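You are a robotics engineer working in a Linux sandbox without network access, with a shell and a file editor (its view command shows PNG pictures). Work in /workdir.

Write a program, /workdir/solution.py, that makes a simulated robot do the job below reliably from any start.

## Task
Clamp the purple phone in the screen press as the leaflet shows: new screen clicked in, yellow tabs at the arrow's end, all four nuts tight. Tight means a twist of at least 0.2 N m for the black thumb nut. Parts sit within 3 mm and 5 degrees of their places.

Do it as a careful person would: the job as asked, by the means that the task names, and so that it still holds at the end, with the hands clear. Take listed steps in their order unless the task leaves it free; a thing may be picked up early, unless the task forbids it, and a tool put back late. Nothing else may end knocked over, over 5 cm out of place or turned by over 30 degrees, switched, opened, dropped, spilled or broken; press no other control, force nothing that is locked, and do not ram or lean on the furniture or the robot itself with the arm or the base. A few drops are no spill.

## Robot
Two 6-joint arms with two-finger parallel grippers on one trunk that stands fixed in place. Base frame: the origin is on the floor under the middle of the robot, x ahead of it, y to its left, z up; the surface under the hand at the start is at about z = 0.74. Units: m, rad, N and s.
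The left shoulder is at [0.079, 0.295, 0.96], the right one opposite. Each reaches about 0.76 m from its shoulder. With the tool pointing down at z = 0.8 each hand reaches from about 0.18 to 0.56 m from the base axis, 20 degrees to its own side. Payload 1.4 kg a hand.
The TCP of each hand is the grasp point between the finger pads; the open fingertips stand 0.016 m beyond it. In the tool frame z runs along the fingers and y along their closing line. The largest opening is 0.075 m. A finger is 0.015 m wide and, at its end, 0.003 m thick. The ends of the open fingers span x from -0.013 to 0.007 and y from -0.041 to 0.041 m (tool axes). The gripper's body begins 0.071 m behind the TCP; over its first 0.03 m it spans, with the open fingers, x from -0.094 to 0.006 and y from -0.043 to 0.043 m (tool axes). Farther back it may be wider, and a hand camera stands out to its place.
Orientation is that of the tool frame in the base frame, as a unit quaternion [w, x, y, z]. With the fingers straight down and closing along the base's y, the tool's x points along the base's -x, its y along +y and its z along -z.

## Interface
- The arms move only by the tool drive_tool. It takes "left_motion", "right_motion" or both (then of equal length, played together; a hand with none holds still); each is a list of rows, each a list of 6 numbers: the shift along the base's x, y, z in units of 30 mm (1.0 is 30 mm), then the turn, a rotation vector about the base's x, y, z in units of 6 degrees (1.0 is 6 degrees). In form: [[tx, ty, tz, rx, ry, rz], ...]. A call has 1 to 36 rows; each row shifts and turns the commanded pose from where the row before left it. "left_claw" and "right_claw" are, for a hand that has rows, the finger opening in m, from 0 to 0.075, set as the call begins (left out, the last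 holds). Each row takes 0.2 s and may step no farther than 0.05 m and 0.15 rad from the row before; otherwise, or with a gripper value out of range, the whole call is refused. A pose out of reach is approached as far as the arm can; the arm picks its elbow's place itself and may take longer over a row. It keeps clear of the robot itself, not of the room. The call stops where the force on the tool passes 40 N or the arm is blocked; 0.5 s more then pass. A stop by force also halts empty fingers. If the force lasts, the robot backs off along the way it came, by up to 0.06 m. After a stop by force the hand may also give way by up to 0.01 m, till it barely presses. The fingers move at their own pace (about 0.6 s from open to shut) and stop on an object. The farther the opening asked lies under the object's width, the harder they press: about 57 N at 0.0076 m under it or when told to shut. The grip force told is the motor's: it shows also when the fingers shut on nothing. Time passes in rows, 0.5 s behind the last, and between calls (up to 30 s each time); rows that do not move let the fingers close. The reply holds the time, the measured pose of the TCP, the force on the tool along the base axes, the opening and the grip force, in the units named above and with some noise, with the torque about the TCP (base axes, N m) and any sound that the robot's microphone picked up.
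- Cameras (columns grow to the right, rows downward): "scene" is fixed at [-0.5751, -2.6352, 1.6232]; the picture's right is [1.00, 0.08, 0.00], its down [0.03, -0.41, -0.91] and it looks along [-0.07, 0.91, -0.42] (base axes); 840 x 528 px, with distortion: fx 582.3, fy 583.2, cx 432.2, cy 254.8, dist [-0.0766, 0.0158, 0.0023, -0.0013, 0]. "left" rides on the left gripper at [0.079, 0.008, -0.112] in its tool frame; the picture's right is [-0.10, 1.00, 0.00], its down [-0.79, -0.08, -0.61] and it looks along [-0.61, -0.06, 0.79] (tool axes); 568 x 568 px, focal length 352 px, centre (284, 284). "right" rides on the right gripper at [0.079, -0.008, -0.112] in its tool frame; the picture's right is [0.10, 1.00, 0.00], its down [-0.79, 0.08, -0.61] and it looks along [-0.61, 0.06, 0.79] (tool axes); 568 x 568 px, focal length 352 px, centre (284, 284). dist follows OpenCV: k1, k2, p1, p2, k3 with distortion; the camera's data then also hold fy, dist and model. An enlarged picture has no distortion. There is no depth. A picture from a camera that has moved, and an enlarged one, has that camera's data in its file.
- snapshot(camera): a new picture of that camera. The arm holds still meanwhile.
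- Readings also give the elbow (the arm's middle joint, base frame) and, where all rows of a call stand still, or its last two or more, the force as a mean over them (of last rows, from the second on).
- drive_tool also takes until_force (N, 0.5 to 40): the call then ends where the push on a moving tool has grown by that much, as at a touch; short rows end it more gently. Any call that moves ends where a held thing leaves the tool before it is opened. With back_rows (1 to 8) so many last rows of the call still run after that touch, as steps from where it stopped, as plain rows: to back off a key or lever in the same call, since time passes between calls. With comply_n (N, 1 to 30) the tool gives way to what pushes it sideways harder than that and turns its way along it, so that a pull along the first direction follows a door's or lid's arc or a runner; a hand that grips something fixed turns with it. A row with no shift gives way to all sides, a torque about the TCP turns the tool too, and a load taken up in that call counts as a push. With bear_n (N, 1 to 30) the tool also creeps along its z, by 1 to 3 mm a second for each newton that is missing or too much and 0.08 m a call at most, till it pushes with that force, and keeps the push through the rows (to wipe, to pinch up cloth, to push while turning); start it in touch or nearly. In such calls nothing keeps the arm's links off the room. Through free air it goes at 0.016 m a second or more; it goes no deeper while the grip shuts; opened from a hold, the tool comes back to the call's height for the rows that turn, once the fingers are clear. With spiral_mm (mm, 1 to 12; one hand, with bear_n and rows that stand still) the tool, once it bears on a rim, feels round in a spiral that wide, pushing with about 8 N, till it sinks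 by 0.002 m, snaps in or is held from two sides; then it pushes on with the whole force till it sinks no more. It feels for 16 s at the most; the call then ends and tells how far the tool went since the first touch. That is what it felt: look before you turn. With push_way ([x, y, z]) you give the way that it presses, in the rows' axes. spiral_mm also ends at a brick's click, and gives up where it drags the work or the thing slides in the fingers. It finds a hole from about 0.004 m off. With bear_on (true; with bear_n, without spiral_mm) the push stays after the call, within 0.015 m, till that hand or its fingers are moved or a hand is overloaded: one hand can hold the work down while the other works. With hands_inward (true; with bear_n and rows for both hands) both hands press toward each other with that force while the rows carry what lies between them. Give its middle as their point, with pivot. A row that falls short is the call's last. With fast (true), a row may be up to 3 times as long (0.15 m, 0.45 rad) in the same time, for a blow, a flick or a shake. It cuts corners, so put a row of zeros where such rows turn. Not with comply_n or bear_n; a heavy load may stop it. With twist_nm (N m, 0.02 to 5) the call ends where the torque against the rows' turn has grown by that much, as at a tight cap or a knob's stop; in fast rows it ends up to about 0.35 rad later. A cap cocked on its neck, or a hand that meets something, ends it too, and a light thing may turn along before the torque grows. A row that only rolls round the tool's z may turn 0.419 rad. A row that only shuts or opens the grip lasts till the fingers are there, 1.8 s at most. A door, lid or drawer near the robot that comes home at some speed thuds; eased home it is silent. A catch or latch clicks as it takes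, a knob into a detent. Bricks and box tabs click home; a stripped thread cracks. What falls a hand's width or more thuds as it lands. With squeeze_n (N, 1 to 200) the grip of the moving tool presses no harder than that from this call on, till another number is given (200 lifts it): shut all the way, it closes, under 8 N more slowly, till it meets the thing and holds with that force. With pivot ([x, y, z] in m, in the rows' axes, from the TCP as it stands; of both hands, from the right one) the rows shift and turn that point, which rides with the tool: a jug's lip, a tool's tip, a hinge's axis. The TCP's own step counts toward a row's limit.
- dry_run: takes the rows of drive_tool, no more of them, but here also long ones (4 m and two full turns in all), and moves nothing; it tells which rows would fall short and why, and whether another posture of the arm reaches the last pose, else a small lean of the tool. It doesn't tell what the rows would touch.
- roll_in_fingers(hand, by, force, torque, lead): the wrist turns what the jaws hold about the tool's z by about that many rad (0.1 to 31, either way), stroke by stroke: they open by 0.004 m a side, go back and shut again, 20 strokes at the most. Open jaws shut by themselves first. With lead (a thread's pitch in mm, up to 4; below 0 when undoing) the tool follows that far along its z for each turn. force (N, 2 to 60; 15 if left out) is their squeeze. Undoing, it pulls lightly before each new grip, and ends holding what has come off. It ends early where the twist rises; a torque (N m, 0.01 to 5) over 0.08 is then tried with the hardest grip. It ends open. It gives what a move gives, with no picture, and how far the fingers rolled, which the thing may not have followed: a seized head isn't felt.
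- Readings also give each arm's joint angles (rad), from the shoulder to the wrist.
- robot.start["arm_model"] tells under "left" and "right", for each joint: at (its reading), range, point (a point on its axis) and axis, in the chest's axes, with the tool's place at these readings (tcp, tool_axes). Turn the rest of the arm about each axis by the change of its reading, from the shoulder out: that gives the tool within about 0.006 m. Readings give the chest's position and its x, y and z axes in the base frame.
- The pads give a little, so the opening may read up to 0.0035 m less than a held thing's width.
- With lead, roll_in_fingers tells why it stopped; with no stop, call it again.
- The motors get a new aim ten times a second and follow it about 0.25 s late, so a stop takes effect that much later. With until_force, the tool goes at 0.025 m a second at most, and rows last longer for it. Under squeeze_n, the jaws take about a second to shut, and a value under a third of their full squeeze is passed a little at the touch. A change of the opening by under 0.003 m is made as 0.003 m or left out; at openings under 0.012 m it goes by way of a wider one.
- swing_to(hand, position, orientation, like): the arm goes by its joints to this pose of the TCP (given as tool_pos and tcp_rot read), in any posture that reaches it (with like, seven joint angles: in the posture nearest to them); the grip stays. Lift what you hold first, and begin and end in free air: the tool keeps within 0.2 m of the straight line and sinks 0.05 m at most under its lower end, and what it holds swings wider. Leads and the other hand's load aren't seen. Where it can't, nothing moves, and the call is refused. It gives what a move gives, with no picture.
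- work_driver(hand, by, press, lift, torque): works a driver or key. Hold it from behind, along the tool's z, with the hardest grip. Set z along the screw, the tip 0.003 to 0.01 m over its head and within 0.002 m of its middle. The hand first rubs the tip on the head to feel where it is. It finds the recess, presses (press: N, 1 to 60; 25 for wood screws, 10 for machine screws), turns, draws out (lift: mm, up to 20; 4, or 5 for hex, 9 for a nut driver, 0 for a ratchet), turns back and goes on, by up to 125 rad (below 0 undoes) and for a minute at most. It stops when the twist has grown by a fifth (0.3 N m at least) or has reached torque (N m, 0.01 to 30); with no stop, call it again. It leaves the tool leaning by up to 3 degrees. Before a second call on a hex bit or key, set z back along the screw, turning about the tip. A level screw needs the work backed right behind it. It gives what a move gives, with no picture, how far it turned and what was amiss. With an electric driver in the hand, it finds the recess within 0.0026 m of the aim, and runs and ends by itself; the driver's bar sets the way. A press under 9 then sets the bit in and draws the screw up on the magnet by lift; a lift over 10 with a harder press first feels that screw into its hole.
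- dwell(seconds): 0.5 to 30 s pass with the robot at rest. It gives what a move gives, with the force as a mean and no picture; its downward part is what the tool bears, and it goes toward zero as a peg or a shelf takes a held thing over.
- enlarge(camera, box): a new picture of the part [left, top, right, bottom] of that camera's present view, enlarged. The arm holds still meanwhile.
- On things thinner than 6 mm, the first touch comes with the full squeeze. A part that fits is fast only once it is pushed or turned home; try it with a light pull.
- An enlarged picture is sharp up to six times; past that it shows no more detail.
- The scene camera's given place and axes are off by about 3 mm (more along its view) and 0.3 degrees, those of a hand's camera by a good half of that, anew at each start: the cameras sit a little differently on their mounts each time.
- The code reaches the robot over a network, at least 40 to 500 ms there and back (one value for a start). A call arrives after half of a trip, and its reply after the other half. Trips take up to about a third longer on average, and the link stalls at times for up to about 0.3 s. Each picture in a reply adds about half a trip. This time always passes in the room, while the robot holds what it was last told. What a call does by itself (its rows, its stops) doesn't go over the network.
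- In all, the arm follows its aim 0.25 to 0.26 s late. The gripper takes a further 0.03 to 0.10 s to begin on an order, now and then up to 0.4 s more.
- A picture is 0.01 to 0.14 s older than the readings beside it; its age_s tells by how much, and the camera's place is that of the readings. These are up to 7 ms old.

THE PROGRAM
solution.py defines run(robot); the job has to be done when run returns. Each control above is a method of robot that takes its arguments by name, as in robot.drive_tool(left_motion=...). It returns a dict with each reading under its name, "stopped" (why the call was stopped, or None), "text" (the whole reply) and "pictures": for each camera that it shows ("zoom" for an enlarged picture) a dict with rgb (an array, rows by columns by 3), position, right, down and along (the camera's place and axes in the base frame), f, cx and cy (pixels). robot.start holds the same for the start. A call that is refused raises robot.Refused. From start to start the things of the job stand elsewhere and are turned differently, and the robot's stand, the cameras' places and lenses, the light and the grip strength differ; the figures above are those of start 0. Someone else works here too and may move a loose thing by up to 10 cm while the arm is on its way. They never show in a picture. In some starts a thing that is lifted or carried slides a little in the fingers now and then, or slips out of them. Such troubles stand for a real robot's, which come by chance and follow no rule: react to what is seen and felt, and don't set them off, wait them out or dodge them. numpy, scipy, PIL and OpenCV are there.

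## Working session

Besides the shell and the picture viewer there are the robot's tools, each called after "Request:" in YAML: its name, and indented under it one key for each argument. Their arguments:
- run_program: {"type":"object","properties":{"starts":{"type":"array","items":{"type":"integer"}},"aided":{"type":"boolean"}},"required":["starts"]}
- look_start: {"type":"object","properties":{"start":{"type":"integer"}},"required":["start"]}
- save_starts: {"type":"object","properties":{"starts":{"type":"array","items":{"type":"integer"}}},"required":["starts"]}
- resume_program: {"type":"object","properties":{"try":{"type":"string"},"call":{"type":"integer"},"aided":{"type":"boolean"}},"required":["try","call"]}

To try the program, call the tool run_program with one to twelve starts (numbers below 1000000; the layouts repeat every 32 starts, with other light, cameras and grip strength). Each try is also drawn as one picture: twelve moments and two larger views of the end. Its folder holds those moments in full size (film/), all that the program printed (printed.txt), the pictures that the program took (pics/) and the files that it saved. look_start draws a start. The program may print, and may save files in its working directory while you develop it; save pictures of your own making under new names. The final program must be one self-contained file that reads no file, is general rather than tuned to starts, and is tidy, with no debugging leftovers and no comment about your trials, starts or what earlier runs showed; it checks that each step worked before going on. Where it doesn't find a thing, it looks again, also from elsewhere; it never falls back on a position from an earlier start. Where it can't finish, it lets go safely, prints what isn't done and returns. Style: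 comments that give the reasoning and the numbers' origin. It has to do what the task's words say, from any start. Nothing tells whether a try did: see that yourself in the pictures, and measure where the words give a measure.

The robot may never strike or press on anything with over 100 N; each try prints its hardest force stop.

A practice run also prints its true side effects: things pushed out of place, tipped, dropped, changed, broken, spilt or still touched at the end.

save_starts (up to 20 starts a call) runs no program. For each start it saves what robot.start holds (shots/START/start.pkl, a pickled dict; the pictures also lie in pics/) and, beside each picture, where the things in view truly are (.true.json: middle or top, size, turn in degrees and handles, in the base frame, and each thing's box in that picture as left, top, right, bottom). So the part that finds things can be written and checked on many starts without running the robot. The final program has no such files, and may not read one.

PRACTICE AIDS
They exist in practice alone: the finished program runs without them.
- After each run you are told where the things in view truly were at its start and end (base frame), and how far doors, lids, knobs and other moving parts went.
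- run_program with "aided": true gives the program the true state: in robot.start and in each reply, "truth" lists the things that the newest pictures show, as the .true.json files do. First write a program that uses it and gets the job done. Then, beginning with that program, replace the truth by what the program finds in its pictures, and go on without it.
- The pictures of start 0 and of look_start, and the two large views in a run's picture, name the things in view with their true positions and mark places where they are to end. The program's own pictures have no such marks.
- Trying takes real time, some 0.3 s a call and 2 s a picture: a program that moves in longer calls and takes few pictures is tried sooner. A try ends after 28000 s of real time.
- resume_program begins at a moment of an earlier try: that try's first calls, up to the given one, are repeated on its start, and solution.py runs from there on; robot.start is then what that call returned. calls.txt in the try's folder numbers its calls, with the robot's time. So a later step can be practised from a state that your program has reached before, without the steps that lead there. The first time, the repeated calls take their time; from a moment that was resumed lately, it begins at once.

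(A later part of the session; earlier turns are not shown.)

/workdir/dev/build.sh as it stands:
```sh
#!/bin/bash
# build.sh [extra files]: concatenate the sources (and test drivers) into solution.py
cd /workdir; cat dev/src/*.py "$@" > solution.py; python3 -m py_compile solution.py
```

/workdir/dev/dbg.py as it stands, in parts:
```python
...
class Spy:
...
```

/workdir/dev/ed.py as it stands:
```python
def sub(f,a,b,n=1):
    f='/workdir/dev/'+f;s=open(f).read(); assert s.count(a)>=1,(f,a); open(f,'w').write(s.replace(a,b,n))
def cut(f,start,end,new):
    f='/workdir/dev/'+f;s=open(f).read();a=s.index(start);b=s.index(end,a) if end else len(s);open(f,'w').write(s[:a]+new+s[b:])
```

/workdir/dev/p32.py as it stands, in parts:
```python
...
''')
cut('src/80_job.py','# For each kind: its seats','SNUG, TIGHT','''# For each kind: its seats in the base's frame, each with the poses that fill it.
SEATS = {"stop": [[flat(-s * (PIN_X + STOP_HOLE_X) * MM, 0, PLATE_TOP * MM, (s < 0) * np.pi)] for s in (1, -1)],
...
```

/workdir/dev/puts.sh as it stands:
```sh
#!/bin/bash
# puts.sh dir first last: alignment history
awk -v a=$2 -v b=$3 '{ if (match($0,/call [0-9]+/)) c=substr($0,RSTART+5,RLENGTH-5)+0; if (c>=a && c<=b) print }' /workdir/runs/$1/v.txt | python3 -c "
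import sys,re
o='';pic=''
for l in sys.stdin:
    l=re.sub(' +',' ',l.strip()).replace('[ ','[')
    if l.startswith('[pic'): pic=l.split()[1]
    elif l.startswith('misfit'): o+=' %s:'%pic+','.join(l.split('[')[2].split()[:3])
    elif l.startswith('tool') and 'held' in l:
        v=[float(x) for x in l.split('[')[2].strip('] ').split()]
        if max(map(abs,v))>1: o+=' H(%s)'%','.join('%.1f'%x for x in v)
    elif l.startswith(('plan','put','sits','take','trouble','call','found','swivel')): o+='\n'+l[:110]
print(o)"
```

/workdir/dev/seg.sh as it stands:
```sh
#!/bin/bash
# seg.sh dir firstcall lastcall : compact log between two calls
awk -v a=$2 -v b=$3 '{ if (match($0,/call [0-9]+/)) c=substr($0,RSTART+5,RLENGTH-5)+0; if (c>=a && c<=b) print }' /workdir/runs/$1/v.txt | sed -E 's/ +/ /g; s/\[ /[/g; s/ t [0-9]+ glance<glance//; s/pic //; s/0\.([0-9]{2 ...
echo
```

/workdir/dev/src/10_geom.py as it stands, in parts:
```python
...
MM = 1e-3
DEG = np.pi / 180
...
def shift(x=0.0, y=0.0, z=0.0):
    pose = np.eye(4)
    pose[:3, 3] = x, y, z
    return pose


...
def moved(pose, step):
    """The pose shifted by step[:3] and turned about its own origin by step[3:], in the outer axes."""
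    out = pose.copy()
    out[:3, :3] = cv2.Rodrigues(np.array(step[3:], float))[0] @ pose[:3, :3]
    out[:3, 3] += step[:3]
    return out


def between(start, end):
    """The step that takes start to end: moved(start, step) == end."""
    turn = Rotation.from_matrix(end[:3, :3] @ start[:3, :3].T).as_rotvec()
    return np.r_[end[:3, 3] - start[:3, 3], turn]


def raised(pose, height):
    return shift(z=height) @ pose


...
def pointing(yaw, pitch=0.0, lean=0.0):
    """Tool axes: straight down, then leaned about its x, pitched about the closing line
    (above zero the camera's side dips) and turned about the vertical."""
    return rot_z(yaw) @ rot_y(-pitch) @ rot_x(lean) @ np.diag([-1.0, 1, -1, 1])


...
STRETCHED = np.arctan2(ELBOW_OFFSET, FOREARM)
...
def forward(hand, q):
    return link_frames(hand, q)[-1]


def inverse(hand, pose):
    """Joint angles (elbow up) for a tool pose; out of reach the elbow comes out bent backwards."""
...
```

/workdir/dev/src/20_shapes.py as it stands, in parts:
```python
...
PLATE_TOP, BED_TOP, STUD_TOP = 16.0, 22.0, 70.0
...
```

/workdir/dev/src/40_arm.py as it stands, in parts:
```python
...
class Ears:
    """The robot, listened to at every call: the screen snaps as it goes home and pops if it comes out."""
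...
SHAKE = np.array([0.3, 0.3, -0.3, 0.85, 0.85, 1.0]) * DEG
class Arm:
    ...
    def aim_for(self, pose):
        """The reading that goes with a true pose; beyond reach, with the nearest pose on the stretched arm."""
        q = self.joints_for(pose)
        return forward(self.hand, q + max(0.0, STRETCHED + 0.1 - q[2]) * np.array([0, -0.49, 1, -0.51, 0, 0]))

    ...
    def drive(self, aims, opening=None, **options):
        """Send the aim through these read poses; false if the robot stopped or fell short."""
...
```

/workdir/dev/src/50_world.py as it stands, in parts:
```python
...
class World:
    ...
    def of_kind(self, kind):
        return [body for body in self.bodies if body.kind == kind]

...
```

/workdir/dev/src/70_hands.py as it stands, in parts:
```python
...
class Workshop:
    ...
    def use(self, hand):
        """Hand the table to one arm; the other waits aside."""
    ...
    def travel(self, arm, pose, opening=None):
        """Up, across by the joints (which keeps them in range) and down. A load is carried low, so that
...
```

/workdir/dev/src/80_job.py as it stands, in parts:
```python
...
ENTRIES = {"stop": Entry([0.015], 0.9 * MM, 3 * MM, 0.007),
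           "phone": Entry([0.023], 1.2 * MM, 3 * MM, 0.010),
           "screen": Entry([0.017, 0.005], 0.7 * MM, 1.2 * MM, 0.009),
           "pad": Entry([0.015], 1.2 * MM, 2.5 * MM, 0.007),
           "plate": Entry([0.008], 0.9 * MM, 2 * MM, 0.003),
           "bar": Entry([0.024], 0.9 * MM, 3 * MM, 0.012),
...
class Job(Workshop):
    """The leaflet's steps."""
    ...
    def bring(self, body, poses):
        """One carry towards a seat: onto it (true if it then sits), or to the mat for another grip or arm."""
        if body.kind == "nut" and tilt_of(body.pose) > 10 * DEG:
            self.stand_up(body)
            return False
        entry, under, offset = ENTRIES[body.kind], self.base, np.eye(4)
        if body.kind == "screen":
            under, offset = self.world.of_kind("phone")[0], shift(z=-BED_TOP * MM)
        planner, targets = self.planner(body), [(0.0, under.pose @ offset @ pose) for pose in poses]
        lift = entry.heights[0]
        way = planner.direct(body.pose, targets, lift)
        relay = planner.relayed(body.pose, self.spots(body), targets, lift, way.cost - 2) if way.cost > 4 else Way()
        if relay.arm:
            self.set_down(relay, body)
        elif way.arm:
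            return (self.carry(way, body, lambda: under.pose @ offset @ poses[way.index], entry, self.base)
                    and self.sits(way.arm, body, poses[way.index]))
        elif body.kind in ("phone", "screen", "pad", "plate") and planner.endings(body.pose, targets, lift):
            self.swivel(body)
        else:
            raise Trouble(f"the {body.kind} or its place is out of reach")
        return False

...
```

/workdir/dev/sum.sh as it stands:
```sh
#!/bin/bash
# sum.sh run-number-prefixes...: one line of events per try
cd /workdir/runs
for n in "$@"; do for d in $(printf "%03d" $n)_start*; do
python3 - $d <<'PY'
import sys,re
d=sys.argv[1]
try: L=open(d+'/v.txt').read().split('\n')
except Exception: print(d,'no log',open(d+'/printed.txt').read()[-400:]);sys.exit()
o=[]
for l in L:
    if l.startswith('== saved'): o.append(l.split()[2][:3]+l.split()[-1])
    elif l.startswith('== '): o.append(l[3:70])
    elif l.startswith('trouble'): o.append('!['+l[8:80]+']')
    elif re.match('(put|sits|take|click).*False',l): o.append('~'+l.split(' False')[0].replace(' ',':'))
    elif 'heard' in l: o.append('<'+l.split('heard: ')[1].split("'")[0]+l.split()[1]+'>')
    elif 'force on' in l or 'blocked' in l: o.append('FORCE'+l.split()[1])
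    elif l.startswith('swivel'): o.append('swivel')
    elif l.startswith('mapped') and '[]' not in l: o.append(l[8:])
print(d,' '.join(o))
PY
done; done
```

Request:
run_program:
  starts: [1,2,3,5,6,21,24,10]

```text
start 1: the program ran to its end; ended at 351 s after 163 calls; force stops 0; side effects: none; picture: runs/032_start1/film.png
truly, at the start (base frame, m): screen press base middle [0.581, 0.248, 0.775], turned 103.0 degrees; purple phone middle [0.401, 0.509, 0.756], turned -96.0 degrees; yellow cushion pad middle [0.58, 0.491, 0.756], turned -96.0 degrees; pressure plate middle [0.567, -0.085, 0.757], turned -105.0 degrees; blue end stop middle [0.422, 0.269, 0.753], turned -53.0 degrees; red clamp bar middle [0.494, -0.065, 0.757], turned -105.0 degrees; blue end stop middle [0.331, 0.245, 0.753], turned 101.0 degrees; red clamp bar middle [0.441, -0.05, 0.757], turned -105.0 degrees; new black screen middle [0.491, 0.5, 0.753], turned -96.0 degrees; black thumb nut middle [0.335, 0.179, 0.748], turned 150.0 degrees; black thumb nut middle [0.342, 0.024, 0.748], turned 95.0 degrees; black thumb nut middle [0.376, -0.061, 0.753], turned -105.0 degrees; black thumb nut middle [0.445, -0.153, 0.753], turned 143.0 degrees; phone rest middle [0.491, 0.5, 0.746], turned -96.0 degrees; knurled thumb screw middle [0.508, -0.635, 0.783], turned -90.0 degrees; screw stand middle [0.588, -0.49, 0.746], turned -90.0 degrees
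truly, at the end (base frame, m): screen press base middle [0.581, 0.248, 0.775], turned 103.0 degrees; purple phone middle [0.581, 0.248, 0.766], turned 103.0 degrees; yellow cushion pad middle [0.58, 0.491, 0.756], turned -96.0 degrees; pressure plate middle [0.567, -0.085, 0.757], turned -105.0 degrees; blue end stop middle [0.597, 0.181, 0.769], turned -77.0 degrees; red clamp bar middle [0.494, -0.065, 0.757], turned -105.0 degrees; blue end stop middle [0.566, 0.315, 0.769], turned 103.0 degrees; red clamp bar middle [0.441, -0.05, 0.757], turned -105.0 degrees; new black screen middle [0.491, 0.5, 0.753], turned -96.0 degrees; black thumb nut middle [0.342, 0.024, 0.748], turned 95.0 degrees; black thumb nut middle [0.376, -0.061, 0.753], turned -105.0 degrees; phone rest middle [0.491, 0.5, 0.746], turned -96.0 degrees; knurled thumb screw middle [0.508, -0.635, 0.783], turned -90.0 degrees; screw stand middle [0.588, -0.49, 0.746], turned -90.0 degrees; yellow rear shell middle [0.508, -0.69, 0.771], turned -90.0 degrees; rugged cellphone middle [0.508, -0.69, 0.766], turned -90.0 degrees

start 2: the program ran to its end; ended at 346 s after 161 calls; force stops 0; side effects: none; picture: runs/032_start2/film.png
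truly, at the start (base frame, m): screen press base middle [0.49, 0.186, 0.775], turned 114.0 degrees; purple phone middle [0.386, 0.473, 0.756], turned -89.0 degrees; yellow cushion pad middle [0.566, 0.475, 0.756], turned -89.0 degrees; pressure plate middle [0.538, -0.13, 0.757], turned -104.0 degrees; blue end stop middle [0.331, 0.291, 0.753], turned 73.0 degrees; red clamp bar middle [0.465, -0.111, 0.757], turned -104.0 degrees; blue end stop middle [0.342, 0.103, 0.753], turned 52.0 degrees; red clamp bar middle [0.412, -0.098, 0.757], turned -104.0 degrees; new black screen middle [0.476, 0.474, 0.753], turned -89.0 degrees; black thumb nut middle [0.32, -0.017, 0.751], turned -86.0 degrees; black thumb nut middle [0.349, -0.069, 0.753], turned 171.0 degrees; black thumb nut middle [0.347, -0.11, 0.753], turned -104.0 degrees; black thumb nut middle [0.256, -0.152, 0.748], turned 59.0 degrees; clamp rest middle [0.451, -0.107, 0.746], turned -104.0 degrees; phone rest middle [0.476, 0.474, 0.746], turned -89.0 degrees
truly, at the end (base frame, m): screen press base middle [0.49, 0.186, 0.775], turned 114.0 degrees; purple phone middle [0.49, 0.186, 0.766], turned 114.0 degrees; yellow cushion pad middle [0.566, 0.475, 0.756], turned -89.0 degrees; pressure plate middle [0.538, -0.13, 0.757], turned -104.0 degrees; blue end stop middle [0.462, 0.249, 0.769], turned 115.0 degrees; red clamp bar middle [0.465, -0.111, 0.757], turned -104.0 degrees; blue end stop middle [0.519, 0.124, 0.769], turned -66.0 degrees; red clamp bar middle [0.412, -0.098, 0.757], turned -104.0 degrees; new black screen middle [0.476, 0.474, 0.753], turned -89.0 degrees; black thumb nut middle [0.32, -0.017, 0.751], turned -86.0 degrees; black thumb nut middle [0.349, -0.069, 0.753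], turned 171.0 degrees; black thumb nut middle [0.347, -0.11, 0.753], turned -104.0 degrees; black thumb nut middle [0.256, -0.152, 0.748], turned 59.0 degrees; phone rest middle [0.476, 0.474, 0.746], turned -89.0 degrees; screw stand middle [0.538, -0.54, 0.746], turned -90.0 degrees; yellow rear shell middle [0.458, -0.74, 0.771], turned -90.0 degrees

start 3: the program ran to its end; ended at 343 s after 148 calls; force stops 0; side effects: none; picture: runs/032_start3/film.png
truly, at the start (base frame, m): screen press base middle [0.486, 0.173, 0.775], turned -78.0 degrees; purple phone middle [0.367, 0.473, 0.756], turned -79.0 degrees; yellow cushion pad middle [0.544, 0.506, 0.756], turned -79.0 degrees; pressure plate middle [0.567, -0.116, 0.757], turned -89.0 degrees; blue end stop middle [0.321, 0.153, 0.753], turned -1.0 degrees; red clamp bar middle [0.492, -0.118, 0.757], turned -89.0 degrees; blue end stop middle [0.358, 0.291, 0.753], turned -15.0 degrees; red clamp bar middle [0.437, -0.119, 0.757], turned -89.0 degrees; new black screen middle [0.456, 0.49, 0.753], turned -79.0 degrees; black thumb nut middle [0.356, 0.071, 0.748], turned 90.0 degrees; black thumb nut middle [0.283, 0.025, 0.748], turned -39.0 degrees; black thumb nut middle [0.371, -0.135, 0.753], turned -145.0 degrees; black thumb nut middle [0.49, -0.245, 0.753], turned -177.0 degrees; knurled thumb screw middle [0.458, -0.685, 0.783], turned -90.0 degrees; screw stand middle [0.538, -0.54, 0.746], turned -90.0 degrees; yellow rear shell middle [0.458, -0.74, 0.771], turned -90.0 degrees
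truly, at the end (base frame, m): screen press base middle [0.486, 0.173, 0.775], turned -78.0 degrees; purple phone middle [0.486, 0.173, 0.766], turned -78.0 degrees; yellow cushion pad middle [0.544, 0.506, 0.756], turned -79.0 degrees; pressure plate middle [0.567, -0.116, 0.757], turned -89.0 degrees; blue end stop middle [0.5, 0.106, 0.769], turned -78.0 degrees; red clamp bar middle [0.492, -0.118, 0.757], turned -89.0 degrees; blue end stop middle [0.471, 0.24, 0.769], turned 102.0 degrees; red clamp bar middle [0.437, -0.119, 0.757], turned -89.0 degrees; new black screen middle [0.456, 0.49, 0.753], turned -79.0 degrees; black thumb nut middle [0.356, 0.071, 0.748], turned 90.0 degrees; black thumb nut middle [0.283, 0.025, 0.748], turned -39.0 degrees; black thumb nut middle [0.49, -0.245, 0.753], turned -177.0 degrees; phone rest middle [0.456, 0.49, 0.746], turned -79.0 degrees; screw stand middle [0.538, -0.54, 0.746], turned -90.0 degrees; yellow rear shell middle [0.458, -0.74, 0.771], turned -90.0 degrees; rugged cellphone middle [0.458, -0.74, 0.766], turned -90.0 degrees

start 5: the program ran to its end; ended at 297 s after 138 calls; force stops 0; side effects: none; picture: runs/032_start5/film.png
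truly, at the start (base frame, m): screen press base middle [0.499, 0.199, 0.775], turned -161.0 degrees; purple phone middle [0.365, 0.443, 0.756], turned -87.0 degrees; yellow cushion pad middle [0.545, 0.453, 0.756], turned -87.0 degrees; pressure plate middle [0.56, -0.103, 0.757], turned -93.0 degrees; blue end stop middle [0.313, 0.156, 0.753], turned -53.0 degrees; red clamp bar middle [0.485, -0.098, 0.757], turned -93.0 degrees; blue end stop middle [0.321, 0.274, 0.753], turned -78.0 degrees; red clamp bar middle [0.43, -0.095, 0.757], turned -93.0 degrees; new black screen middle [0.455, 0.448, 0.753], turned -87.0 degrees; black thumb nut middle [0.327, 0.074, 0.748], turned 14.0 degrees; black thumb nut middle [0.359, -0.07, 0.753], turned 154.0 degrees; black thumb nut middle [0.269, -0.108, 0.748], turned 152.0 degrees; black thumb nut middle [0.323, -0.195, 0.751], turned -56.0 degrees; screw stand middle [0.538, -0.54, 0.746], turned -90.0 degrees; knurled thumb screw middle [0.458, -0.685, 0.783], turned -90.0 degrees; yellow rear shell middle [0.458, -0.74, 0.771], turned -90.0 degrees
truly, at the end (base frame, m): screen press base middle [0.499, 0.199, 0.775], turned -161.0 degrees; purple phone middle [0.498, 0.199, 0.766], turned -161.0 degrees; yellow cushion pad middle [0.545, 0.453, 0.756], turned -87.0 degrees; pressure plate middle [0.56, -0.103, 0.757], turned -93.0 degrees; blue end stop middle [0.563, 0.222, 0.769], turned 19.0 degrees; red clamp bar middle [0.485, -0.098, 0.757], turned -93.0 degrees; blue end stop middle [0.434, 0.177, 0.769], turned -161.0 degrees; red clamp bar middle [0.43, -0.095, 0.757], turned -93.0 degrees; new black screen middle [0.455, 0.448, 0.753], turned -87.0 degrees; black thumb nut middle [0.323, -0.195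, 0.751], turned -56.0 degrees; phone rest middle [0.455, 0.448, 0.746], turned -87.0 degrees; screw stand middle [0.538, -0.54, 0.746], turned -90.0 degrees; yellow rear shell middle [0.458, -0.74, 0.771], turned -90.0 degrees; rugged cellphone middle [0.458, -0.74, 0.766], turned -90.0 degrees; clamp rest middle [0.47, -0.097, 0.746], turned -93.0 degrees

start 6: the program ran to its end; ended at 376 s after 187 calls; force stops 0; side effects: none; picture: runs/032_start6/film.png
truly, at the start (base frame, m): screen press base middle [0.452, 0.194, 0.775], turned 89.0 degrees; purple phone middle [0.353, 0.516, 0.756], turned -109.0 degrees; yellow cushion pad middle [0.524, 0.458, 0.756], turned -109.0 degrees; pressure plate middle [0.54, -0.107, 0.757], turned -99.0 degrees; blue end stop middle [0.318, 0.162, 0.753], turned -73.0 degrees; red clamp bar middle [0.466, -0.094, 0.757], turned -99.0 degrees; blue end stop middle [0.587, 0.13, 0.753], turned -156.0 degrees; red clamp bar middle [0.412, -0.086, 0.757], turned -99.0 degrees; new black screen middle [0.439, 0.487, 0.753], turned -109.0 degrees; black thumb nut middle [0.387, 0.038, 0.751], turned -35.0 degrees; black thumb nut middle [0.286, 0.083, 0.748], turned 25.0 degrees; black thumb nut middle [0.262, -0.109, 0.748], turned -124.0 degrees; black thumb nut middle [0.338, -0.1, 0.753], turned -72.0 degrees; clamp rest middle [0.451, -0.092, 0.746], turned -99.0 degrees; phone rest middle [0.439, 0.487, 0.746], turned -109.0 degrees; leaflet middle [0.729, 0.197, 0.873], turned -90.0 degrees
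truly, at the end (base frame, m): screen press base middle [0.452, 0.194, 0.775], turned 89.0 degrees; purple phone middle [0.451, 0.195, 0.766], turned 89.0 degrees; yellow cushion pad middle [0.524, 0.458, 0.756], turned -109.0 degrees; pressure plate middle [0.54, -0.107, 0.757], turned -99.0 degrees; blue end stop middle [0.452, 0.263, 0.769], turned 89.0 degrees; red clamp bar middle [0.466, -0.094, 0.757], turned -99.0 degrees; blue end stop middle [0.451, 0.126, 0.769], turned -90.0 degrees; red clamp bar middle [0.412, -0.086, 0.757], turned -99.0 degrees; black thumb nut middle [0.387, 0.038, 0.751], turned -35.0 degrees; black thumb nut middle [0.286, 0.083, 0.748], turned 25.0 degrees; black thumb nut middle [0.338, -0.1, 0.753], turned -72.0 degrees; phone rest middle [0.439, 0.487, 0.746], turned -109.0 degrees; screw stand middle [0.538, -0.54, 0.746], turned -90.0 degrees; yellow rear shell middle [0.458, -0.74, 0.771], turned -90.0 degrees; rugged cellphone middle [0.458, -0.74, 0.766], turned -90.0 degrees

start 21: the program ran to its end; ended at 325 s after 157 calls; force stops 0; side effects: none; picture: runs/032_start21/film.png
truly, at the start (base frame, m): screen press base middle [0.556, 0.233, 0.775], turned 107.0 degrees; purple phone middle [0.457, 0.514, 0.756], turned -84.0 degrees; yellow cushion pad middle [0.635, 0.534, 0.756], turned -84.0 degrees; pressure plate middle [0.648, -0.044, 0.757], turned -88.0 degrees; blue end stop middle [0.415, 0.259, 0.753], turned -106.0 degrees; red clamp bar middle [0.573, -0.046, 0.757], turned -88.0 degrees; blue end stop middle [0.412, 0.141, 0.753], turned -77.0 degrees; red clamp bar middle [0.518, -0.048, 0.757], turned -88.0 degrees; new black screen middle [0.546, 0.524, 0.753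], turned -84.0 degrees; black thumb nut middle [0.383, 0.073, 0.748], turned -146.0 degrees; black thumb nut middle [0.436, 0.044, 0.753], turned 126.0 degrees; black thumb nut middle [0.459, -0.078, 0.753], turned -88.0 degrees; black thumb nut middle [0.428, -0.15, 0.753], turned 117.0 degrees; screw stand middle [0.638, -0.49, 0.746], turned -90.0 degrees; yellow rear shell middle [0.558, -0.69, 0.771], turned -90.0 degrees; clamp rest middle [0.558, -0.047, 0.746], turned -88.0 degrees
truly, at the end (base frame, m): screen press base middle [0.556, 0.233, 0.775], turned 107.0 degrees; purple phone middle [0.556, 0.233, 0.766], turned 107.0 degrees; yellow cushion pad middle [0.635, 0.534, 0.756], turned -84.0 degrees; pressure plate middle [0.648, -0.044, 0.757], turned -88.0 degrees; blue end stop middle [0.576, 0.167, 0.769], turned -74.0 degrees; red clamp bar middle [0.573, -0.046, 0.757], turned -88.0 degrees; blue end stop middle [0.537, 0.299, 0.769], turned 107.0 degrees; red clamp bar middle [0.518, -0.048, 0.757], turned -88.0 degrees; new black screen middle [0.546, 0.524, 0.753], turned -84.0 degrees; black thumb nut middle [0.383, 0.073, 0.748], turned -146.0 degrees; black thumb nut middle [0.436, 0.044, 0.753], turned 126.0 degrees; black thumb nut middle [0.459, -0.078, 0.753], turned -88.0 degrees; phone rest middle [0.546, 0.524, 0.746], turned -84.0 degrees; knurled thumb screw middle [0.558, -0.635, 0.783], turned -90.0 degrees; screw stand middle [0.638, -0.49, 0.746], turned -90.0 degrees; yellow rear shell middle [0.558, -0.69, 0.771], turned -90.0 degrees

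start 24: the program ran to its end; ended at 401 s after 184 calls; force stops 0; side effects: none; picture: runs/032_start24/film.png
truly, at the start (base frame, m): screen press base middle [0.511, 0.168, 0.775], turned -56.0 degrees; purple phone middle [0.324, 0.49, 0.756], turned -102.0 degrees; yellow cushion pad middle [0.5, 0.454, 0.756], turned -102.0 degrees; pressure plate middle [0.543, -0.08, 0.757], turned -90.0 degrees; blue end stop middle [0.328, 0.206, 0.753], turned -155.0 degrees; red clamp bar middle [0.468, -0.08, 0.757], turned -90.0 degrees; blue end stop middle [0.348, 0.105, 0.753], turned -106.0 degrees; red clamp bar middle [0.413, -0.08, 0.757], turned -90.0 degrees; new black screen middle [0.412, 0.472, 0.753], turned -102.0 degrees; black thumb nut middle [0.294, -0.007, 0.748], turned -13.0 degrees; black thumb nut middle [0.284, -0.09, 0.748], turned -122.0 degrees; black thumb nut middle [0.285, -0.172, 0.748], turned -101.0 degrees; black thumb nut middle [0.423, -0.249, 0.748], turned -4.0 degrees; clamp rest middle [0.453, -0.08, 0.746], turned -90.0 degrees; phone rest middle [0.412, 0.472, 0.746], turned -102.0 degrees; leaflet middle [0.743, 0.262, 0.873], turned -90.0 degrees
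truly, at the end (base frame, m): screen press base middle [0.511, 0.168, 0.775], turned -55.0 degrees; purple phone middle [0.51, 0.168, 0.766], turned -55.0 degrees; yellow cushion pad middle [0.5, 0.454, 0.756], turned -102.0 degrees; pressure plate middle [0.543, -0.08, 0.757], turned -90.0 degrees; blue end stop middle [0.472, 0.225, 0.769], turned 124.0 degrees; red clamp bar middle [0.468, -0.08, 0.757], turned -90.0 degrees; blue end stop middle [0.55, 0.111, 0.769], turned -55.0 degrees; red clamp bar middle [0.413, -0.08, 0.757], turned -90.0 degrees; new black screen middle [0.412, 0.472, 0.753], turned -102.0 degrees; black thumb nut middle [0.294, -0.007, 0.748], turned -13.0 degrees; black thumb nut middle [0.284, -0.09, 0.748], turned -122.0 degrees; black thumb nut middle [0.285, -0.172, 0.748], turned -101.0 degrees; black thumb nut middle [0.423, -0.249, 0.748], turned -4.0 degrees; phone rest middle [0.412, 0.472, 0.746], turned -102.0 degrees; screw stand middle [0.538, -0.54, 0.746], turned -90.0 degrees; knurled thumb screw middle [0.458, -0.685, 0.783], turned -90.0 degrees

start 10: the program ran to its end; ended at 462 s after 181 calls; force stops 0; side effects: none; picture: runs/032_start10/film.png
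truly, at the start (base frame, m): screen press base middle [0.445, 0.276, 0.775], turned -23.0 degrees; purple phone middle [0.298, 0.569, 0.756], turned -82.0 degrees; yellow cushion pad middle [0.477, 0.593, 0.756], turned -82.0 degrees; pressure plate middle [0.505, 0.027, 0.757], turned -92.0 degrees; blue end stop middle [0.28, 0.337, 0.753], turned 33.0 degrees; red clamp bar middle [0.43, 0.029, 0.757], turned -92.0 degrees; blue end stop middle [0.289, 0.197, 0.753], turned 1.0 degrees; red clamp bar middle [0.375, 0.031, 0.757], turned -92.0 degrees; new black screen middle [0.387, 0.581, 0.753], turned -82.0 degrees; black thumb nut middle [0.305, 0.119, 0.753], turned -92.0 degrees; black thumb nut middle [0.228, 0.111, 0.748], turned 176.0 degrees; black thumb nut middle [0.235, -0.001, 0.748], turned -123.0 degrees; black thumb nut middle [0.236, -0.091, 0.748], turned 169.0 degrees; clamp rest middle [0.415, 0.03, 0.746], turned -92.0 degrees; leaflet middle [0.7, 0.295, 0.873], turned -91.0 degrees
truly, at the end (base frame, m): screen press base middle [0.445, 0.276, 0.775], turned -23.0 degrees; purple phone middle [0.446, 0.276, 0.766], turned -23.0 degrees; yellow cushion pad middle [0.477, 0.593, 0.756], turned -82.0 degrees; pressure plate middle [0.505, 0.027, 0.757], turned -92.0 degrees; blue end stop middle [0.509, 0.249, 0.769], turned -23.0 degrees; red clamp bar middle [0.43, 0.029, 0.757], turned -92.0 degrees; blue end stop middle [0.381, 0.302, 0.769], turned 157.0 degrees; red clamp bar middle [0.375, 0.031, 0.757], turned -92.0 degrees; new black screen middle [0.387, 0.581, 0.753], turned -82.0 degrees; black thumb nut middle [0.305, 0.119, 0.753], turned -92.0 degrees; black thumb nut middle [0.228, 0.111, 0.748], turned 176.0 degrees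; black thumb nut middle [0.235, -0.001, 0.748], turned -123.0 degrees; black thumb nut middle [0.236, -0.091, 0.748], turned 169.0 degrees; phone rest middle [0.387, 0.581, 0.746], turned -82.0 degrees; screw stand middle [0.488, -0.44, 0.746], turned -90.0 degrees; yellow rear shell middle [0.408, -0.64, 0.771], turned -90.0 degrees
```

```bash
cd /workdir/dev; ./sum.sh 32; tail -15 ../runs/032_start1/v.txt | cut -c1-200
```

```text
032_start1 sur37 sto111 pho139 ![139 the screen or its place is out of reach] ![141 the screen or its place is out of reach] ![143 the screen or its place is out of reach] ![145 the screen or its place is out of reach] ![147 the screen or its place is out of reach] ![149 the screen or its place is out of reach] ![151 the screen or its place is out of reach] ![153 the screen or its place is out of reach] ![155 the screen or its place is out of reach] ![157 the screen or its place is out of reach] ![159 the screen would not go onto its place (the screen or its place is o] FAILED in screen 159 urvey': w.survey, 'click': w.click_in, 'tighte
032_start10 sur40 ![44 lost sight of the stop] sto136 pho157 ![157 the screen or its place is out of reach] ![159 the screen or its place is out of reach] ![161 the screen or its place is out of reach] ![163 the screen or its place is out of reach] ![165 the screen or its place is out of reach] ![167 the screen or its place is out of reach] ![169 the screen or its place is out of reach] ![171 the screen or its place is out of reach] ![173 the screen or its place is out of reach] ![175 the screen or its place is out of reach] ![177 the screen would not go onto its place (the screen or its place is o] FAILED in screen 177 urvey': w.survey, 'click': w.click_in, 'tighte
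032_start2 sur37 sto113 pho137 ![137 the screen or its place is out of reach] ![139 the screen or its place is out of reach] ![141 the screen or its place is out of reach] ![143 the screen or its place is out of reach] ![145 the screen or its place is out of reach] ![147 the screen or its place is out of reach] ![149 the screen or its place is out of reach] ![151 the screen or its place is out of reach] ![153 the screen or its place is out of reach] ![155 the screen or its place is out of reach] ![157 the screen would not go onto its place (the screen or its place is o] FAILED in screen 157 urvey': w.survey, 'click': w.click_in, 'tighte
032_start21 sur37 sto100 pho133 ![133 the screen or its place is out of reach] ![135 the screen or its place is out of reach] ![137 the screen or its place is out of reach] ![139 the screen or its place is out of reach] ![141 the screen or its place is out of reach] ![143 the screen or its place is out of reach] ![145 the screen or its place is out of reach] ![147 the screen or its place is out of reach] ![149 the screen or its place is out of reach] ![151 the screen or its place is out of reach] ![153 the screen would not go onto its place (the screen or its place is o] FAILED in screen 153 urvey': w.survey, 'click': w.click_in, 'tighte
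032_start24 sur37 sto108 pho160 ![160 the screen or its place is out of reach] ![162 the screen or its place is out of reach] ![164 the screen or its place is out of reach] ![166 the screen or its place is out of reach] ![168 the screen or its place is out of reach] ![170 the screen or its place is out of reach] ![172 the screen or its place is out of reach] ![174 the screen or its place is out of reach] ![176 the screen or its place is out of reach] ![178 the screen or its place is out of reach] ![180 the screen would not go onto its place (the screen or its place is o] FAILED in screen 180 urvey': w.survey, 'click': w.click_in, 'tighte
032_start3 sur38 sto98 pho124 ![124 the screen or its place is out of reach] ![126 the screen or its place is out of reach] ![128 the screen or its place is out of reach] ![130 the screen or its place is out of reach] ![132 the screen or its place is out of reach] ![134 the screen or its place is out of reach] ![136 the screen or its place is out of reach] ![138 the screen or its place is out of reach] ![140 the screen or its place is out of reach] ![142 the screen or its place is out of reach] ![144 the screen would not go onto its place (the screen or its place is o] FAILED in screen 144 urvey': w.survey, 'click': w.click_in, 'tighte
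032_start5 sur38 sto85 pho114 ![114 the screen or its place is out of reach] ![116 the screen or its place is out of reach] ![118 the screen or its place is out of reach] ![120 the screen or its place is out of reach] ![122 the screen or its place is out of reach] ![124 the screen or its place is out of reach] ![126 the screen or its place is out of reach] ![128 the screen or its place is out of reach] ![130 the screen or its place is out of reach] ![132 the screen or its place is out of reach] ![134 the screen would not go onto its place (the screen or its place is o] FAILED in screen 134 urvey': w.survey, 'click': w.click_in, 'tighte
032_start6 missing ['plate'] sur65 ![74 lost sight of the stop] sto140 pho163 ![163 the screen or its place is out of reach] ![165 the screen or its place is out of reach] ![167 the screen or its place is out of reach] ![169 the screen or its place is out of reach] ![171 the screen or its place is out of reach] ![173 the screen or its place is out of reach] ![175 the screen or its place is out of reach] ![177 the screen or its place is out of reach] ![179 the screen or its place is out of reach] ![181 the screen or its place is out of reach] ![183 the screen would not go onto its place (the screen or its place is o] FAILED in screen 183 urvey': w.survey, 'click': w.click_in, 'tighte
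  grip left 0.075 -> 0.0747 0.0 F [ 0.8  0.  -1.2]
trouble 159 the screen would not go onto its place (the screen or its place is out of reach)
== FAILED in screen 159 urvey': w.survey, 'click': w.click_in, 'tighten': w.tighten}.get(name, lambda: w.install(name))()
    ~~~~~~~~~~~~~~~~~~~~~~~~~~~~~~~~~~~~~~~~~~~~~~~~~~~~~~~~~~~~~~~~~~~~~~~~~~~~~~~~~~~~~~~~~~~~~~~~~~^^
  File "solution.py", line 2174, in <lambda>
    {'survey': w.survey, 'click': w.click_in, 'tighten': w.tighten}.get(name, lambda: w.install(name))()
                                                                                      ~~~~~~~~~^^^^^^
  File "solution.py", line 1908, in install
    self.persist(lambda: self.bring(self.loose(kind)[0], poses), 10, f"the {kind} would not go onto its place")
    ~~~~~~~~~~~~^^^^^^^^^^^^^^^^^^^^^^^^^^^^^^^^^^^^^^^^^^^^^^^^^^^^^^^^^^^^^^^^^^^^^^^^^^^^^^^^^^^^^^^^^^^^^^^
  File "solution.py", line 1775, in persist
    raise Trouble(what + cause)
<run_path>.Trouble: the screen would not go onto its place (the screen or its place is out of reach)

  grip left 0.075 -> 0.0747 0.0 F [4.7 0.1 3. ]
```

```bash
cd /workdir/dev && python3 - <<'EOF'
from ed import *
sub('src/80_job.py','''        entry, under, offset = ENTRIES[body.kind], self.base, np.eye(4)
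        if body.kind == "screen":
            under, offset = self.world.of_kind("phone")[0], shift(z=-BED_TOP * MM)
        planner, targets = self.planner(body), [(0.0, under.pose @ offset @ pose) for pose in poses]
        lift = entry.heights[0]
''','''        entry, under, offset, drop = ENTRIES[body.kind], self.base, np.eye(4), 0.0
        if body.kind == "screen":
            under, offset, drop = self.world.of_kind("phone")[0], shift(z=-BED_TOP * MM), entry.heights[-1]
        planner, targets = self.planner(body), [(0.0, raised(under.pose @ offset @ pose, drop)) for pose in poses]
        lift = entry.heights[0] - drop
''')
sub('puts.sh',"'found','swivel'","'found','swivel','bear','caught'")
sub('puts.sh',"o+='\\n'+l[:110]","o+=('\\n' if l.startswith(('plan','trouble','found')) else ' |')+(re.sub(' F .*','',l) if l.startswith('bear') else l[:100])")
EOF
for s in 1 2 24 10; do ./puts.sh 032_start$s 0 160 | grep -v -e 'screen'; done
```

```text
plan stop left 1.3 yaw -90 pitch 20 lean 0 tip [-4.8 0. 12.7] to [588.9 196.3 755.9] |take stop True |caught up base [2.2 -2.1 0. -0. 0. 0. ] 20:-1.4,-1.,-0.1 21:-2.8,1.,-3.8 22:2.5,-1.,3.5 23:1.4,-0.6,2.5 24:-0.1,0.3,-0.8 24:-0.1,0.3,14.2 |bear 3 {} z 780.1 25:1.4,0.6,-0.9 25:1.4,0.6,-0.9 |put True 26:0.6,0.4,-0.5 |sits stop True 0.91
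plan stop left 0.7 yaw 90 pitch 10 lean 0 tip [-4.8 0. 11.9] to [557.2 329. 755.9] |take stop True 31:-0.2,0.5,0. 31:-0.2,0.5,15. |bear 3 {} z 781.6 32:0.4,0.1,-1. 32:0.4,0.1,-1. |put True 33:0.1,0.1,-0.8 |sits stop True 0.93
plan phone left 1.3 yaw 180 pitch 10 lean 0 tip [10. -0. 0.4] to [573.6 263.3 762.3] H(-2.2,-0.1,-0.3,-0.2,-0.3,0.0) |take phone True 38:-0.8,0.1,-0. 38:-0.8,0.1,23. |bear 3 {} z 779.5 39:0.1,0.3,2. 39:0.1,0.3,2. |put True 40:-0.1,1.,0.3 |sits phone True 0.86

plan stop left 1.5 yaw 180 pitch -0 lean 0 tip [-4.8 0. 11. ] to [504. 133.7 756.1] |take stop True 20:-1.2,1.2,-1.4 21:0.1,-0.2,0.1 21:0.1,-0.2,15.1 |bear 3 {} z 793.2 22:-1.4,1.5,11.7 |bear 5 {'spiral_mm': 4} z 793.5 23:-1.4,1.7,11.6 25:1.7,-0.8,1.9 26:0.3,0.3,-0.7 26:0.3,0.3,14.3 |bear 3 {} z 781.5 27:0.2,-0.3,-0.4 27:0.2,-0.3,-0.4 |put True 28:0.,-0.2,-0.4 |sits stop True 1.0
plan stop left 0.0 yaw 90 pitch -0 lean 0 tip [-4.8 0. 11. ] to [448.4 253.6 756.1] |take stop True H(-0.6,-0.2,2.5,0.0,-1.6,0.1) 33:0.7,0.,0.1 33:0.7,0.,15.1 |bear 3 {} z 784.7 34:0.5,0.2,-0.8 34:0.5,0.2,-0.8 |put True 35:0.2,0.3,-0.1 |sits stop True 0.98
plan phone left 0.7 yaw 180 pitch 10 lean 0 tip [0. 0. 0.4] to [476.7 194.3 762.2] |take phone True 40:0.7,-0.7,-0.5 40:0.7,-0.7,22.5 |bear 3 {} z 781.6 41:0.3,-0.2,5. 41:0.3,-0.2,5. |put True 42:-0.,0.3,-0.3 |sits phone True 0.87

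plan stop left 1.3 yaw -90 pitch 20 lean 0 tip [-4.8 0. 12.7] to [547.9 91.4 756.1] |take stop True |caught up base [1.9 1.4 0. 0. -0. 0.1] 20:0.7,-1.2,2.2 21:-1.4,0.9,-3. 22:-1.9,1.7,-2.2 23:1.5,-1.,2.7 24:0.3,-0.,0.5 24:0.3,-0.,15.5 |bear 3 {} z 781.6 25:0.9,0.,-1.1 25:0.9,0.,-1.1 |put True 26:0.5,-0.3,-0.9 |sits stop True 0.98
plan stop left 2.2 yaw -0 pitch 10 lean 0 tip [-4.8 0. 11.9] to [476. 206.8 756.5] H(0.4,-0.1,-0.2,0.1,-1.4,0.1) |take stop True 31:0.4,0.4,-0.3 31:0.4,0.4,14.7 |bear 3 {} z 782.6 32:0.9,-0.4,-1.4 32:0.9,-0.4,-1.4 |put True 33:0.6,-0.1,-1.2 |sits stop True 0.88
plan phone X
plan phone left 4.7 yaw 180 pitch -0 lean 0 tip [0. 0. -0.5] to [370. 280. 740.] |take phone True 38:0.3,-0.6,0.6 38:0.3,-0.6,12.6 |bear 3 {} z 756.7 39:0.9,-0.4,1.7 39:0.9,-0.4,1.7 |put True
plan phone left 1.6 yaw -0 pitch 10 lean 0 tip [0. 0. 0.4] to [511.4 148. 762.4] |take phone True 44:-0.5,-0.1,-0.4 44:-0.5,-0.1,22.6 |bear 3 {} z 784.3 45:-1.2,-0.1,4.6 45:-1.2,-0.1,4.6 |put True 46:-1.3,0.,-0.1 |sits phone True 0.92

plan stop left 0.0 yaw 90 pitch -0 lean 0 tip [-4.8 0. 11. ] to [524.7 246.2 756.1]
trouble 44 lost sight of the stop
found stop [(array([297.2, 336.7, 740. ]), 0), (array([258.6, 172.2, 740.8]), 3)]
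plan stop left 0.0 yaw 90 pitch -0 lean 0 tip [-4.8 0. 11. ] to [524.2 246.6 756. ] H(-1.1,-0.2,1.3,0.2,0.2,0.0) |take stop True 24:0.7,0.7,-0.4 H(0.2,-0.1,2.9,-0.0,-0.2,0.3) 25:0.9,-0.3,-3.1 26:-1.3,-0.2,-1.4 27:2.5,-0.9,1.7 28:-1.7,-0.1,-1. 29:2.2,-0.1,2.2 29:2.2,-0.1,17.2 |bear 3 {} z 798.4 30:2.2,1.4,11.8 |call 104 drive_tool stopped stopped in row 3 (left hand): it sank and bears again, or is held from t |bear 5 {'spiral_mm': 4} z 787.7 H(-0.7,-0.0,0.2,-0.1,-1.5,-0.2) 31:0.5,0.2,0.3 |put True 32:0.1,0.2,-0.7 |sits stop True 0.9
plan stop left 0.0 yaw 90 pitch -0 lean 0 tip [-4.8 0. 11. ] to [399. 300.3 756.2] H(-1.4,-0.2,1.3,0.3,-0.0,0.1) |take stop True 37:0.4,0.1,-0.5 37:0.4,0.1,14.5 |bear 3 {} z 783.2 38:0.1,-0.1,-0.8 38:0.1,-0.1,-0.8 |put True 39:-0.3,-0.1,-0.5 |sits stop True 0.92
plan phone left 3.7 yaw -0 pitch -0 lean 0 tip [-10. 0. -0.5] skew to [461.9 273.6 762.1] H(-2.4,-0.0,0.1,-0.0,0.3,-0.2) |take phone True 44:0.1,-0.4,-0.2 44:0.1,-0.4,22.8 |bear 3 {} z 782.1 45:0.9,-0.3,5. 45:0.9,-0.3,5. |put True 46:0.2,0.1,1.2 |sits phone True 0.93
```

```bash
cd /workdir/dev && ./seg.sh 032_start10 70 102 300; ./seg.sh 032_start1 52 78 300;  ./seg.sh 032_start2 52 66 400
```

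```text
 [23 call 71]; tool [0.7 0.6 0.4 -0. -0.1 0.1] base:.79 held .96 [0. 0. 0. 0. -0. 0.]; settle left [0.2 -0.4 -0. 0. -0. 0.2] F [-2.5 0.1 -0.8]
[24 call 76]; tool [0.5 0.8 -0.4 0. -0.1 0.1] base:.79 held .93 [0. 0. 0. 0. 0. 0.]; misfit stop [1.1 -0.3] [0.7 0.7 -0.4 0.1 -0.1 0.3]; settle left [0.6 -0.7 -0.1 -0.2 -0.3 -0.2] F [-3.4 0.3 -1.8]
[25 call 81]; tool [0.1 0.2 -0.1 0.1 -0. 0. ] base:.79 held .95 [0.2 -0.1 2.9 -0. -0.2 0.3]; misfit stop [1.3 -2.9] [0.9 -0.3 -3.1 -0.3 -0.3 -0.5]; settle left [-1.6 0.2 -1.2 -0. 0.1 -0.1] F [-0.4 -0.7 -1.8]
[26 call 86]; tool [0.3 -0.3 -0.2 -0. -0.1 0. ] base:.77 held .86 [-0. 0. 0. 0. -0. 0.]; misfit stop [1.3 -1.3] [-1.3 -0.2 -1.4 -0.1 0.1 -0. ]; settle left [2.2 -0.9 1.5 -0. -0.1 0.1] F [-4.4 1.1 -0.3]
[27 call 91]; tool [0.3 0.1 0.3 0. -0.1 -0. ] base:.77 held .96 [-0. 0. 0. 0. -0. 0.]; misfit stop [2.7 1.8] [2.5 -0.9 1.7 -0. -0.2 0. ]; settle left [-1.8 0.1 -1.1 0. 0. 0.1] F [-2.2 -0.2 -1.8]
[28 call 96]; tool [0.2 -0.1 0.1 -0. -0. -0. ] base:.76 held .87 [0. 0. 0. -0. -0. 0.]; misfit stop [1.7 -1. ] [-1.7 -0.1 -1. -0. -0. -0.1]; settle left [1.7 0.2 2.3 -0. -0.1 0.1] F [-4.9 1.4 -0.5]
[29 call 101]; tool [0.4 -0.3 -0.1 -0. -0.1 -0. ] base:.79 held .98 [-0. 0. 0. -0. -0. 0.]; misfit stop [2.3 2.3] [2.2 -0.1 2.2 -0. -0.2 0.2]; misfit stop [2.3 17.3] [2.2 -0.1 17.2 -0. -0.2 0.2]; bear 3 {} z 798.4 F [2. -0.4 3.1] t 248; 

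 [19 call 55]; caught up base [2.2 -2.1 0. -0. 0. 0. ]; tool [-0. 0.2 -1.6 0.2 0.1 -0. ] base:.95 held .85 [0. 0. 0. 0. -0. -0.]; settle left [-1.1 1. -0. -0.1 0. 0. ] F [-5.3 1.3 -1.7]
[20 call 60]; tool [-0.1 -0.9 -0. 0.1 -0. -0.1] base:.95 held .84 [0. 0. 0. -0. -0. -0.]; misfit stop [1.8 -0.1] [-1.4 -1. -0.1 0.1 0. -0.2]; settle left [-2.1 0.7 -2.2 0.3 0.3 0.1] F [10.5 -3.6 -1.9]
[21 call 65]; tool [-0.5 0.1 -1.6 0.1 0.1 -0. ] base:.93 held .82 [0. 0. 0. -0. -0. -0.]; misfit stop [3. -3.5] [-2.8 1. -3.8 0.4 0.4 0.1]; settle left [2.4 0.3 3. -0.2 -0.2 0.1] F [-1.8 1.1 0.3]
[22 call 70]; tool [0.1 -0.7 0.5 0.1 -0.1 -0.1] base:.94 held .84 [0. 0. 0. 0. -0. -0.]; misfit stop [2.7 3.7] [2.5 -1. 3.5 -0.1 -0.3 -0. ]; settle left [1.2 0.3 2.3 -0.3 -0.1 -0.2] F [-5.9 1.4 -1.6]
[23 call 75]; tool [0. -0.6 0.3 0. -0. -0.1] base:.94 held .84 [0. 0. 0. 0. -0. -0.]; misfit stop [1.6 2.6] [1.4 -0.6 2.5 -0.3 -0.2 -0.2]; settle left [0.5 0.1 0.2 0.1 -0.3 -0.2] F [4.7 -2. -0.8]; 

 [19 call 54]; tool [-2.3 -0.8 -1.3 0.3 0.3 -0. ] base:.91 held .98 [0. 0. 0. 0. 0. -0.]; settle left [0.2 -0.2 0.3 -0.1 -0.2 0.1] F [8. -4. -2.]
[20 call 57]; tool [-0.8 0.7 -1.6 0.2 0.2 0. ] base:.89 held .98 [0. -0. 0. 0. 0. -0.]; misfit stop [1.8 -1.3] [-1.2 1.2 -1.4 0.1 0. 0.1]; settle left [0.3 -1.1 -0. 0.1 -0.1 -0.2] F [-5.5 2.6 -1.8]
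[21 call 62]; tool [-0. 0.4 0.1 0.1 -0. 0. ] base:.91 held .97 [0. -0. 0. 0. 0. -0.]; misfit stop [0.4 0.2] [0.1 -0.2 0.1 0.2 -0.1 -0.1]; misfit stop [0.4 15.2] [0.1 -0.2 15.1 0.2 -0.1 -0.1]; bear 3 {} z 793.2 F [7.3 -3.6 7. ] t 126
[22 call 64]; tool [0.1 0.9 1.2 0.1 -0.1 0.1] base:.92 held .98 [0. 0. 0. 0. 0. -0.]; misfit stop [2.1 11.8] [-1.4 1.5 11.7 0.3 0. 0. ]; bear 5 {'spiral_mm': 4} z 793.5 F [-7.5 3. 5.1] t 143
[23 call 66]; tool [0.3 -0.5 0.9 -0.1 -0.1 -0. ] base:.91 held .98 [0. -0. 0. 0. 0. -0.]; misfit stop [2.7 11.8] [-1.4 1.7 11.6 -0.2 -0.4 -0.5]; 
```

```bash
cd /workdir/dev && sed -n '84,88p' ../runs/032_start10/calls.txt | cut -c1-400; ls ../runs/032_start10; ls; cat d12.py | head -40
```

```text
84 199.2 s drive_tool
85 202.3 s drive_tool
86 202.8 s snapshot
87 206.4 s drive_tool
88 209.6 s drive_tool
calls.txt
film
film.png
log.pkl
phone.state
pics
printed.txt
solution.py
stop.state
survey.state
v.txt
base0.py
blob.py
build.sh
bundle.py
calib.py
camerr.py
collect_arm.py
d1.py
d10.py
d11.py
d12.py
d13.py
d2.py
d3.py
d4.py
d5.py
d6.py
d7.py
d8.py
d9.py
d_survey.py
dbg.py
ed.py
env.py
errdata.pkl
init.pkl
kin.py
kin0.py
layouts.png
layouts.py
lm.py
m.py
models0.py
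multi.py
p32.py
puts.sh
radial.pkl
resume.sh
seg.sh
show.py
src
src_bak1
src_bak2
sum.sh
t1.py
t10.py
t11.py
t12.py
t13.py
t14.py
t15.py
t16.py
t17.py
t18.py
t19.py
t2.py
t20.py
t21.py
t22.py
t23.py
t24.py
t25.py
t26.py
t27.py
t28.py
t29.py
t3.py
t4.py
t5.py
t6.py
t7.py
t8.py
t9.py
truthworld.py
v.png
v1.png
def run(robot):
    w = Job(Ears(Spy(robot)))
    out = []
    for hand, s in (('left', 1),):
        arm = w.use(hand)
        for pi, (x, y, pitch) in enumerate([(0.58, 0.16, 25), (0.42, 0.25, 0)]):
            P = shift(x, y * s, 0.88) @ pointing(-0.2 * s * (pi == 0), pitch * DEG)
            w.travel(arm, P)
            for name, sg in (('all', np.array([1, 1, -1, 1, 1, 1.])), ('sh', np.array([0, 1, 0, 0, 0, 0.])), ('el', np.array([0, 0, 1, 0, 0, 0.]))):
                for st in [.8] + [-.12] * 10 + [.12] * 10 + [-.8]:
                    q = inverse(hand, arm.reading)
                    step = between(forward(hand, q), forward(hand, q + sg * st * DEG))
                    arm.drive([moved(arm.aim, step)] * 2)
                    out.append(dict(hand=hand, pi=pi, name=name, st=st, dq=(inverse(hand, arm.reading) - q) / DEG, J=arm.reply[hand + '_joint angles'],
                                    F=arm.reply[hand + '_force'], T=arm.reply[hand + '_ft_torque'], q=q))
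    pickle.dump(out, open('fr.pkl', 'wb'))
    print(arm.reply['text'])
```

```bash
cd /workdir/dev && cat > d14.py <<'EOF'
def run(robot):
    w = Job(Ears(Spy(robot)))
    arm = w.use('left')
    rng = np.random.default_rng(0)
    for x, y, pitch in [(0.53, 0.24, 0), (0.58, 0.16, 25), (0.42, 0.25, 0)]:
        P = shift(x, y, 0.87) @ pointing(-0.2, pitch * DEG)
        w.travel(arm, P)
        A = arm.aim_for(P); q0 = inverse('left', A)
        print('pose', x, y, 'bend', round(q0[2] - STRETCHED, 2))
        for amp, n, hold, power in [(1.5, 10, 1, 1), (3, 20, 1, 1), (1.5, 10, 2, 1), (2.2, 16, 2, 1), (1.5, 30, 1, 1), (1.2, 8, 3, 1)]:
            E, Q = [], []
            for rep in range(6):
                d = np.r_[3 * (-1) ** rep, rng.uniform(-2, 2), 3 * (-1) ** (rep // 2), 0, 0, 0] * MM
                arm.drive([moved(A, d)] * 2)
                ks = np.repeat((np.arange(n, 0, -1) / n) ** power * (-1) ** np.arange(n), hold)
                arm.drive([forward('left', q0 + SHAKE * amp * k) for k in ks] + [A])
                E.append(between(A, arm.reading)[:3] / MM); Q.append((inverse('left', arm.reading) - q0) / DEG)
            E, Q = np.array(E), np.array(Q)
            print(' ', amp, n, hold, 'mean', E.mean(0), 'sd', np.round(E.std(0), 2).tolist(), 'qsd', np.round(Q.std(0), 2).tolist(), 'x', E[:, 0])
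EOF
./build.sh dev/dbg.py dev/d14.py
```

```text
(no output)
```

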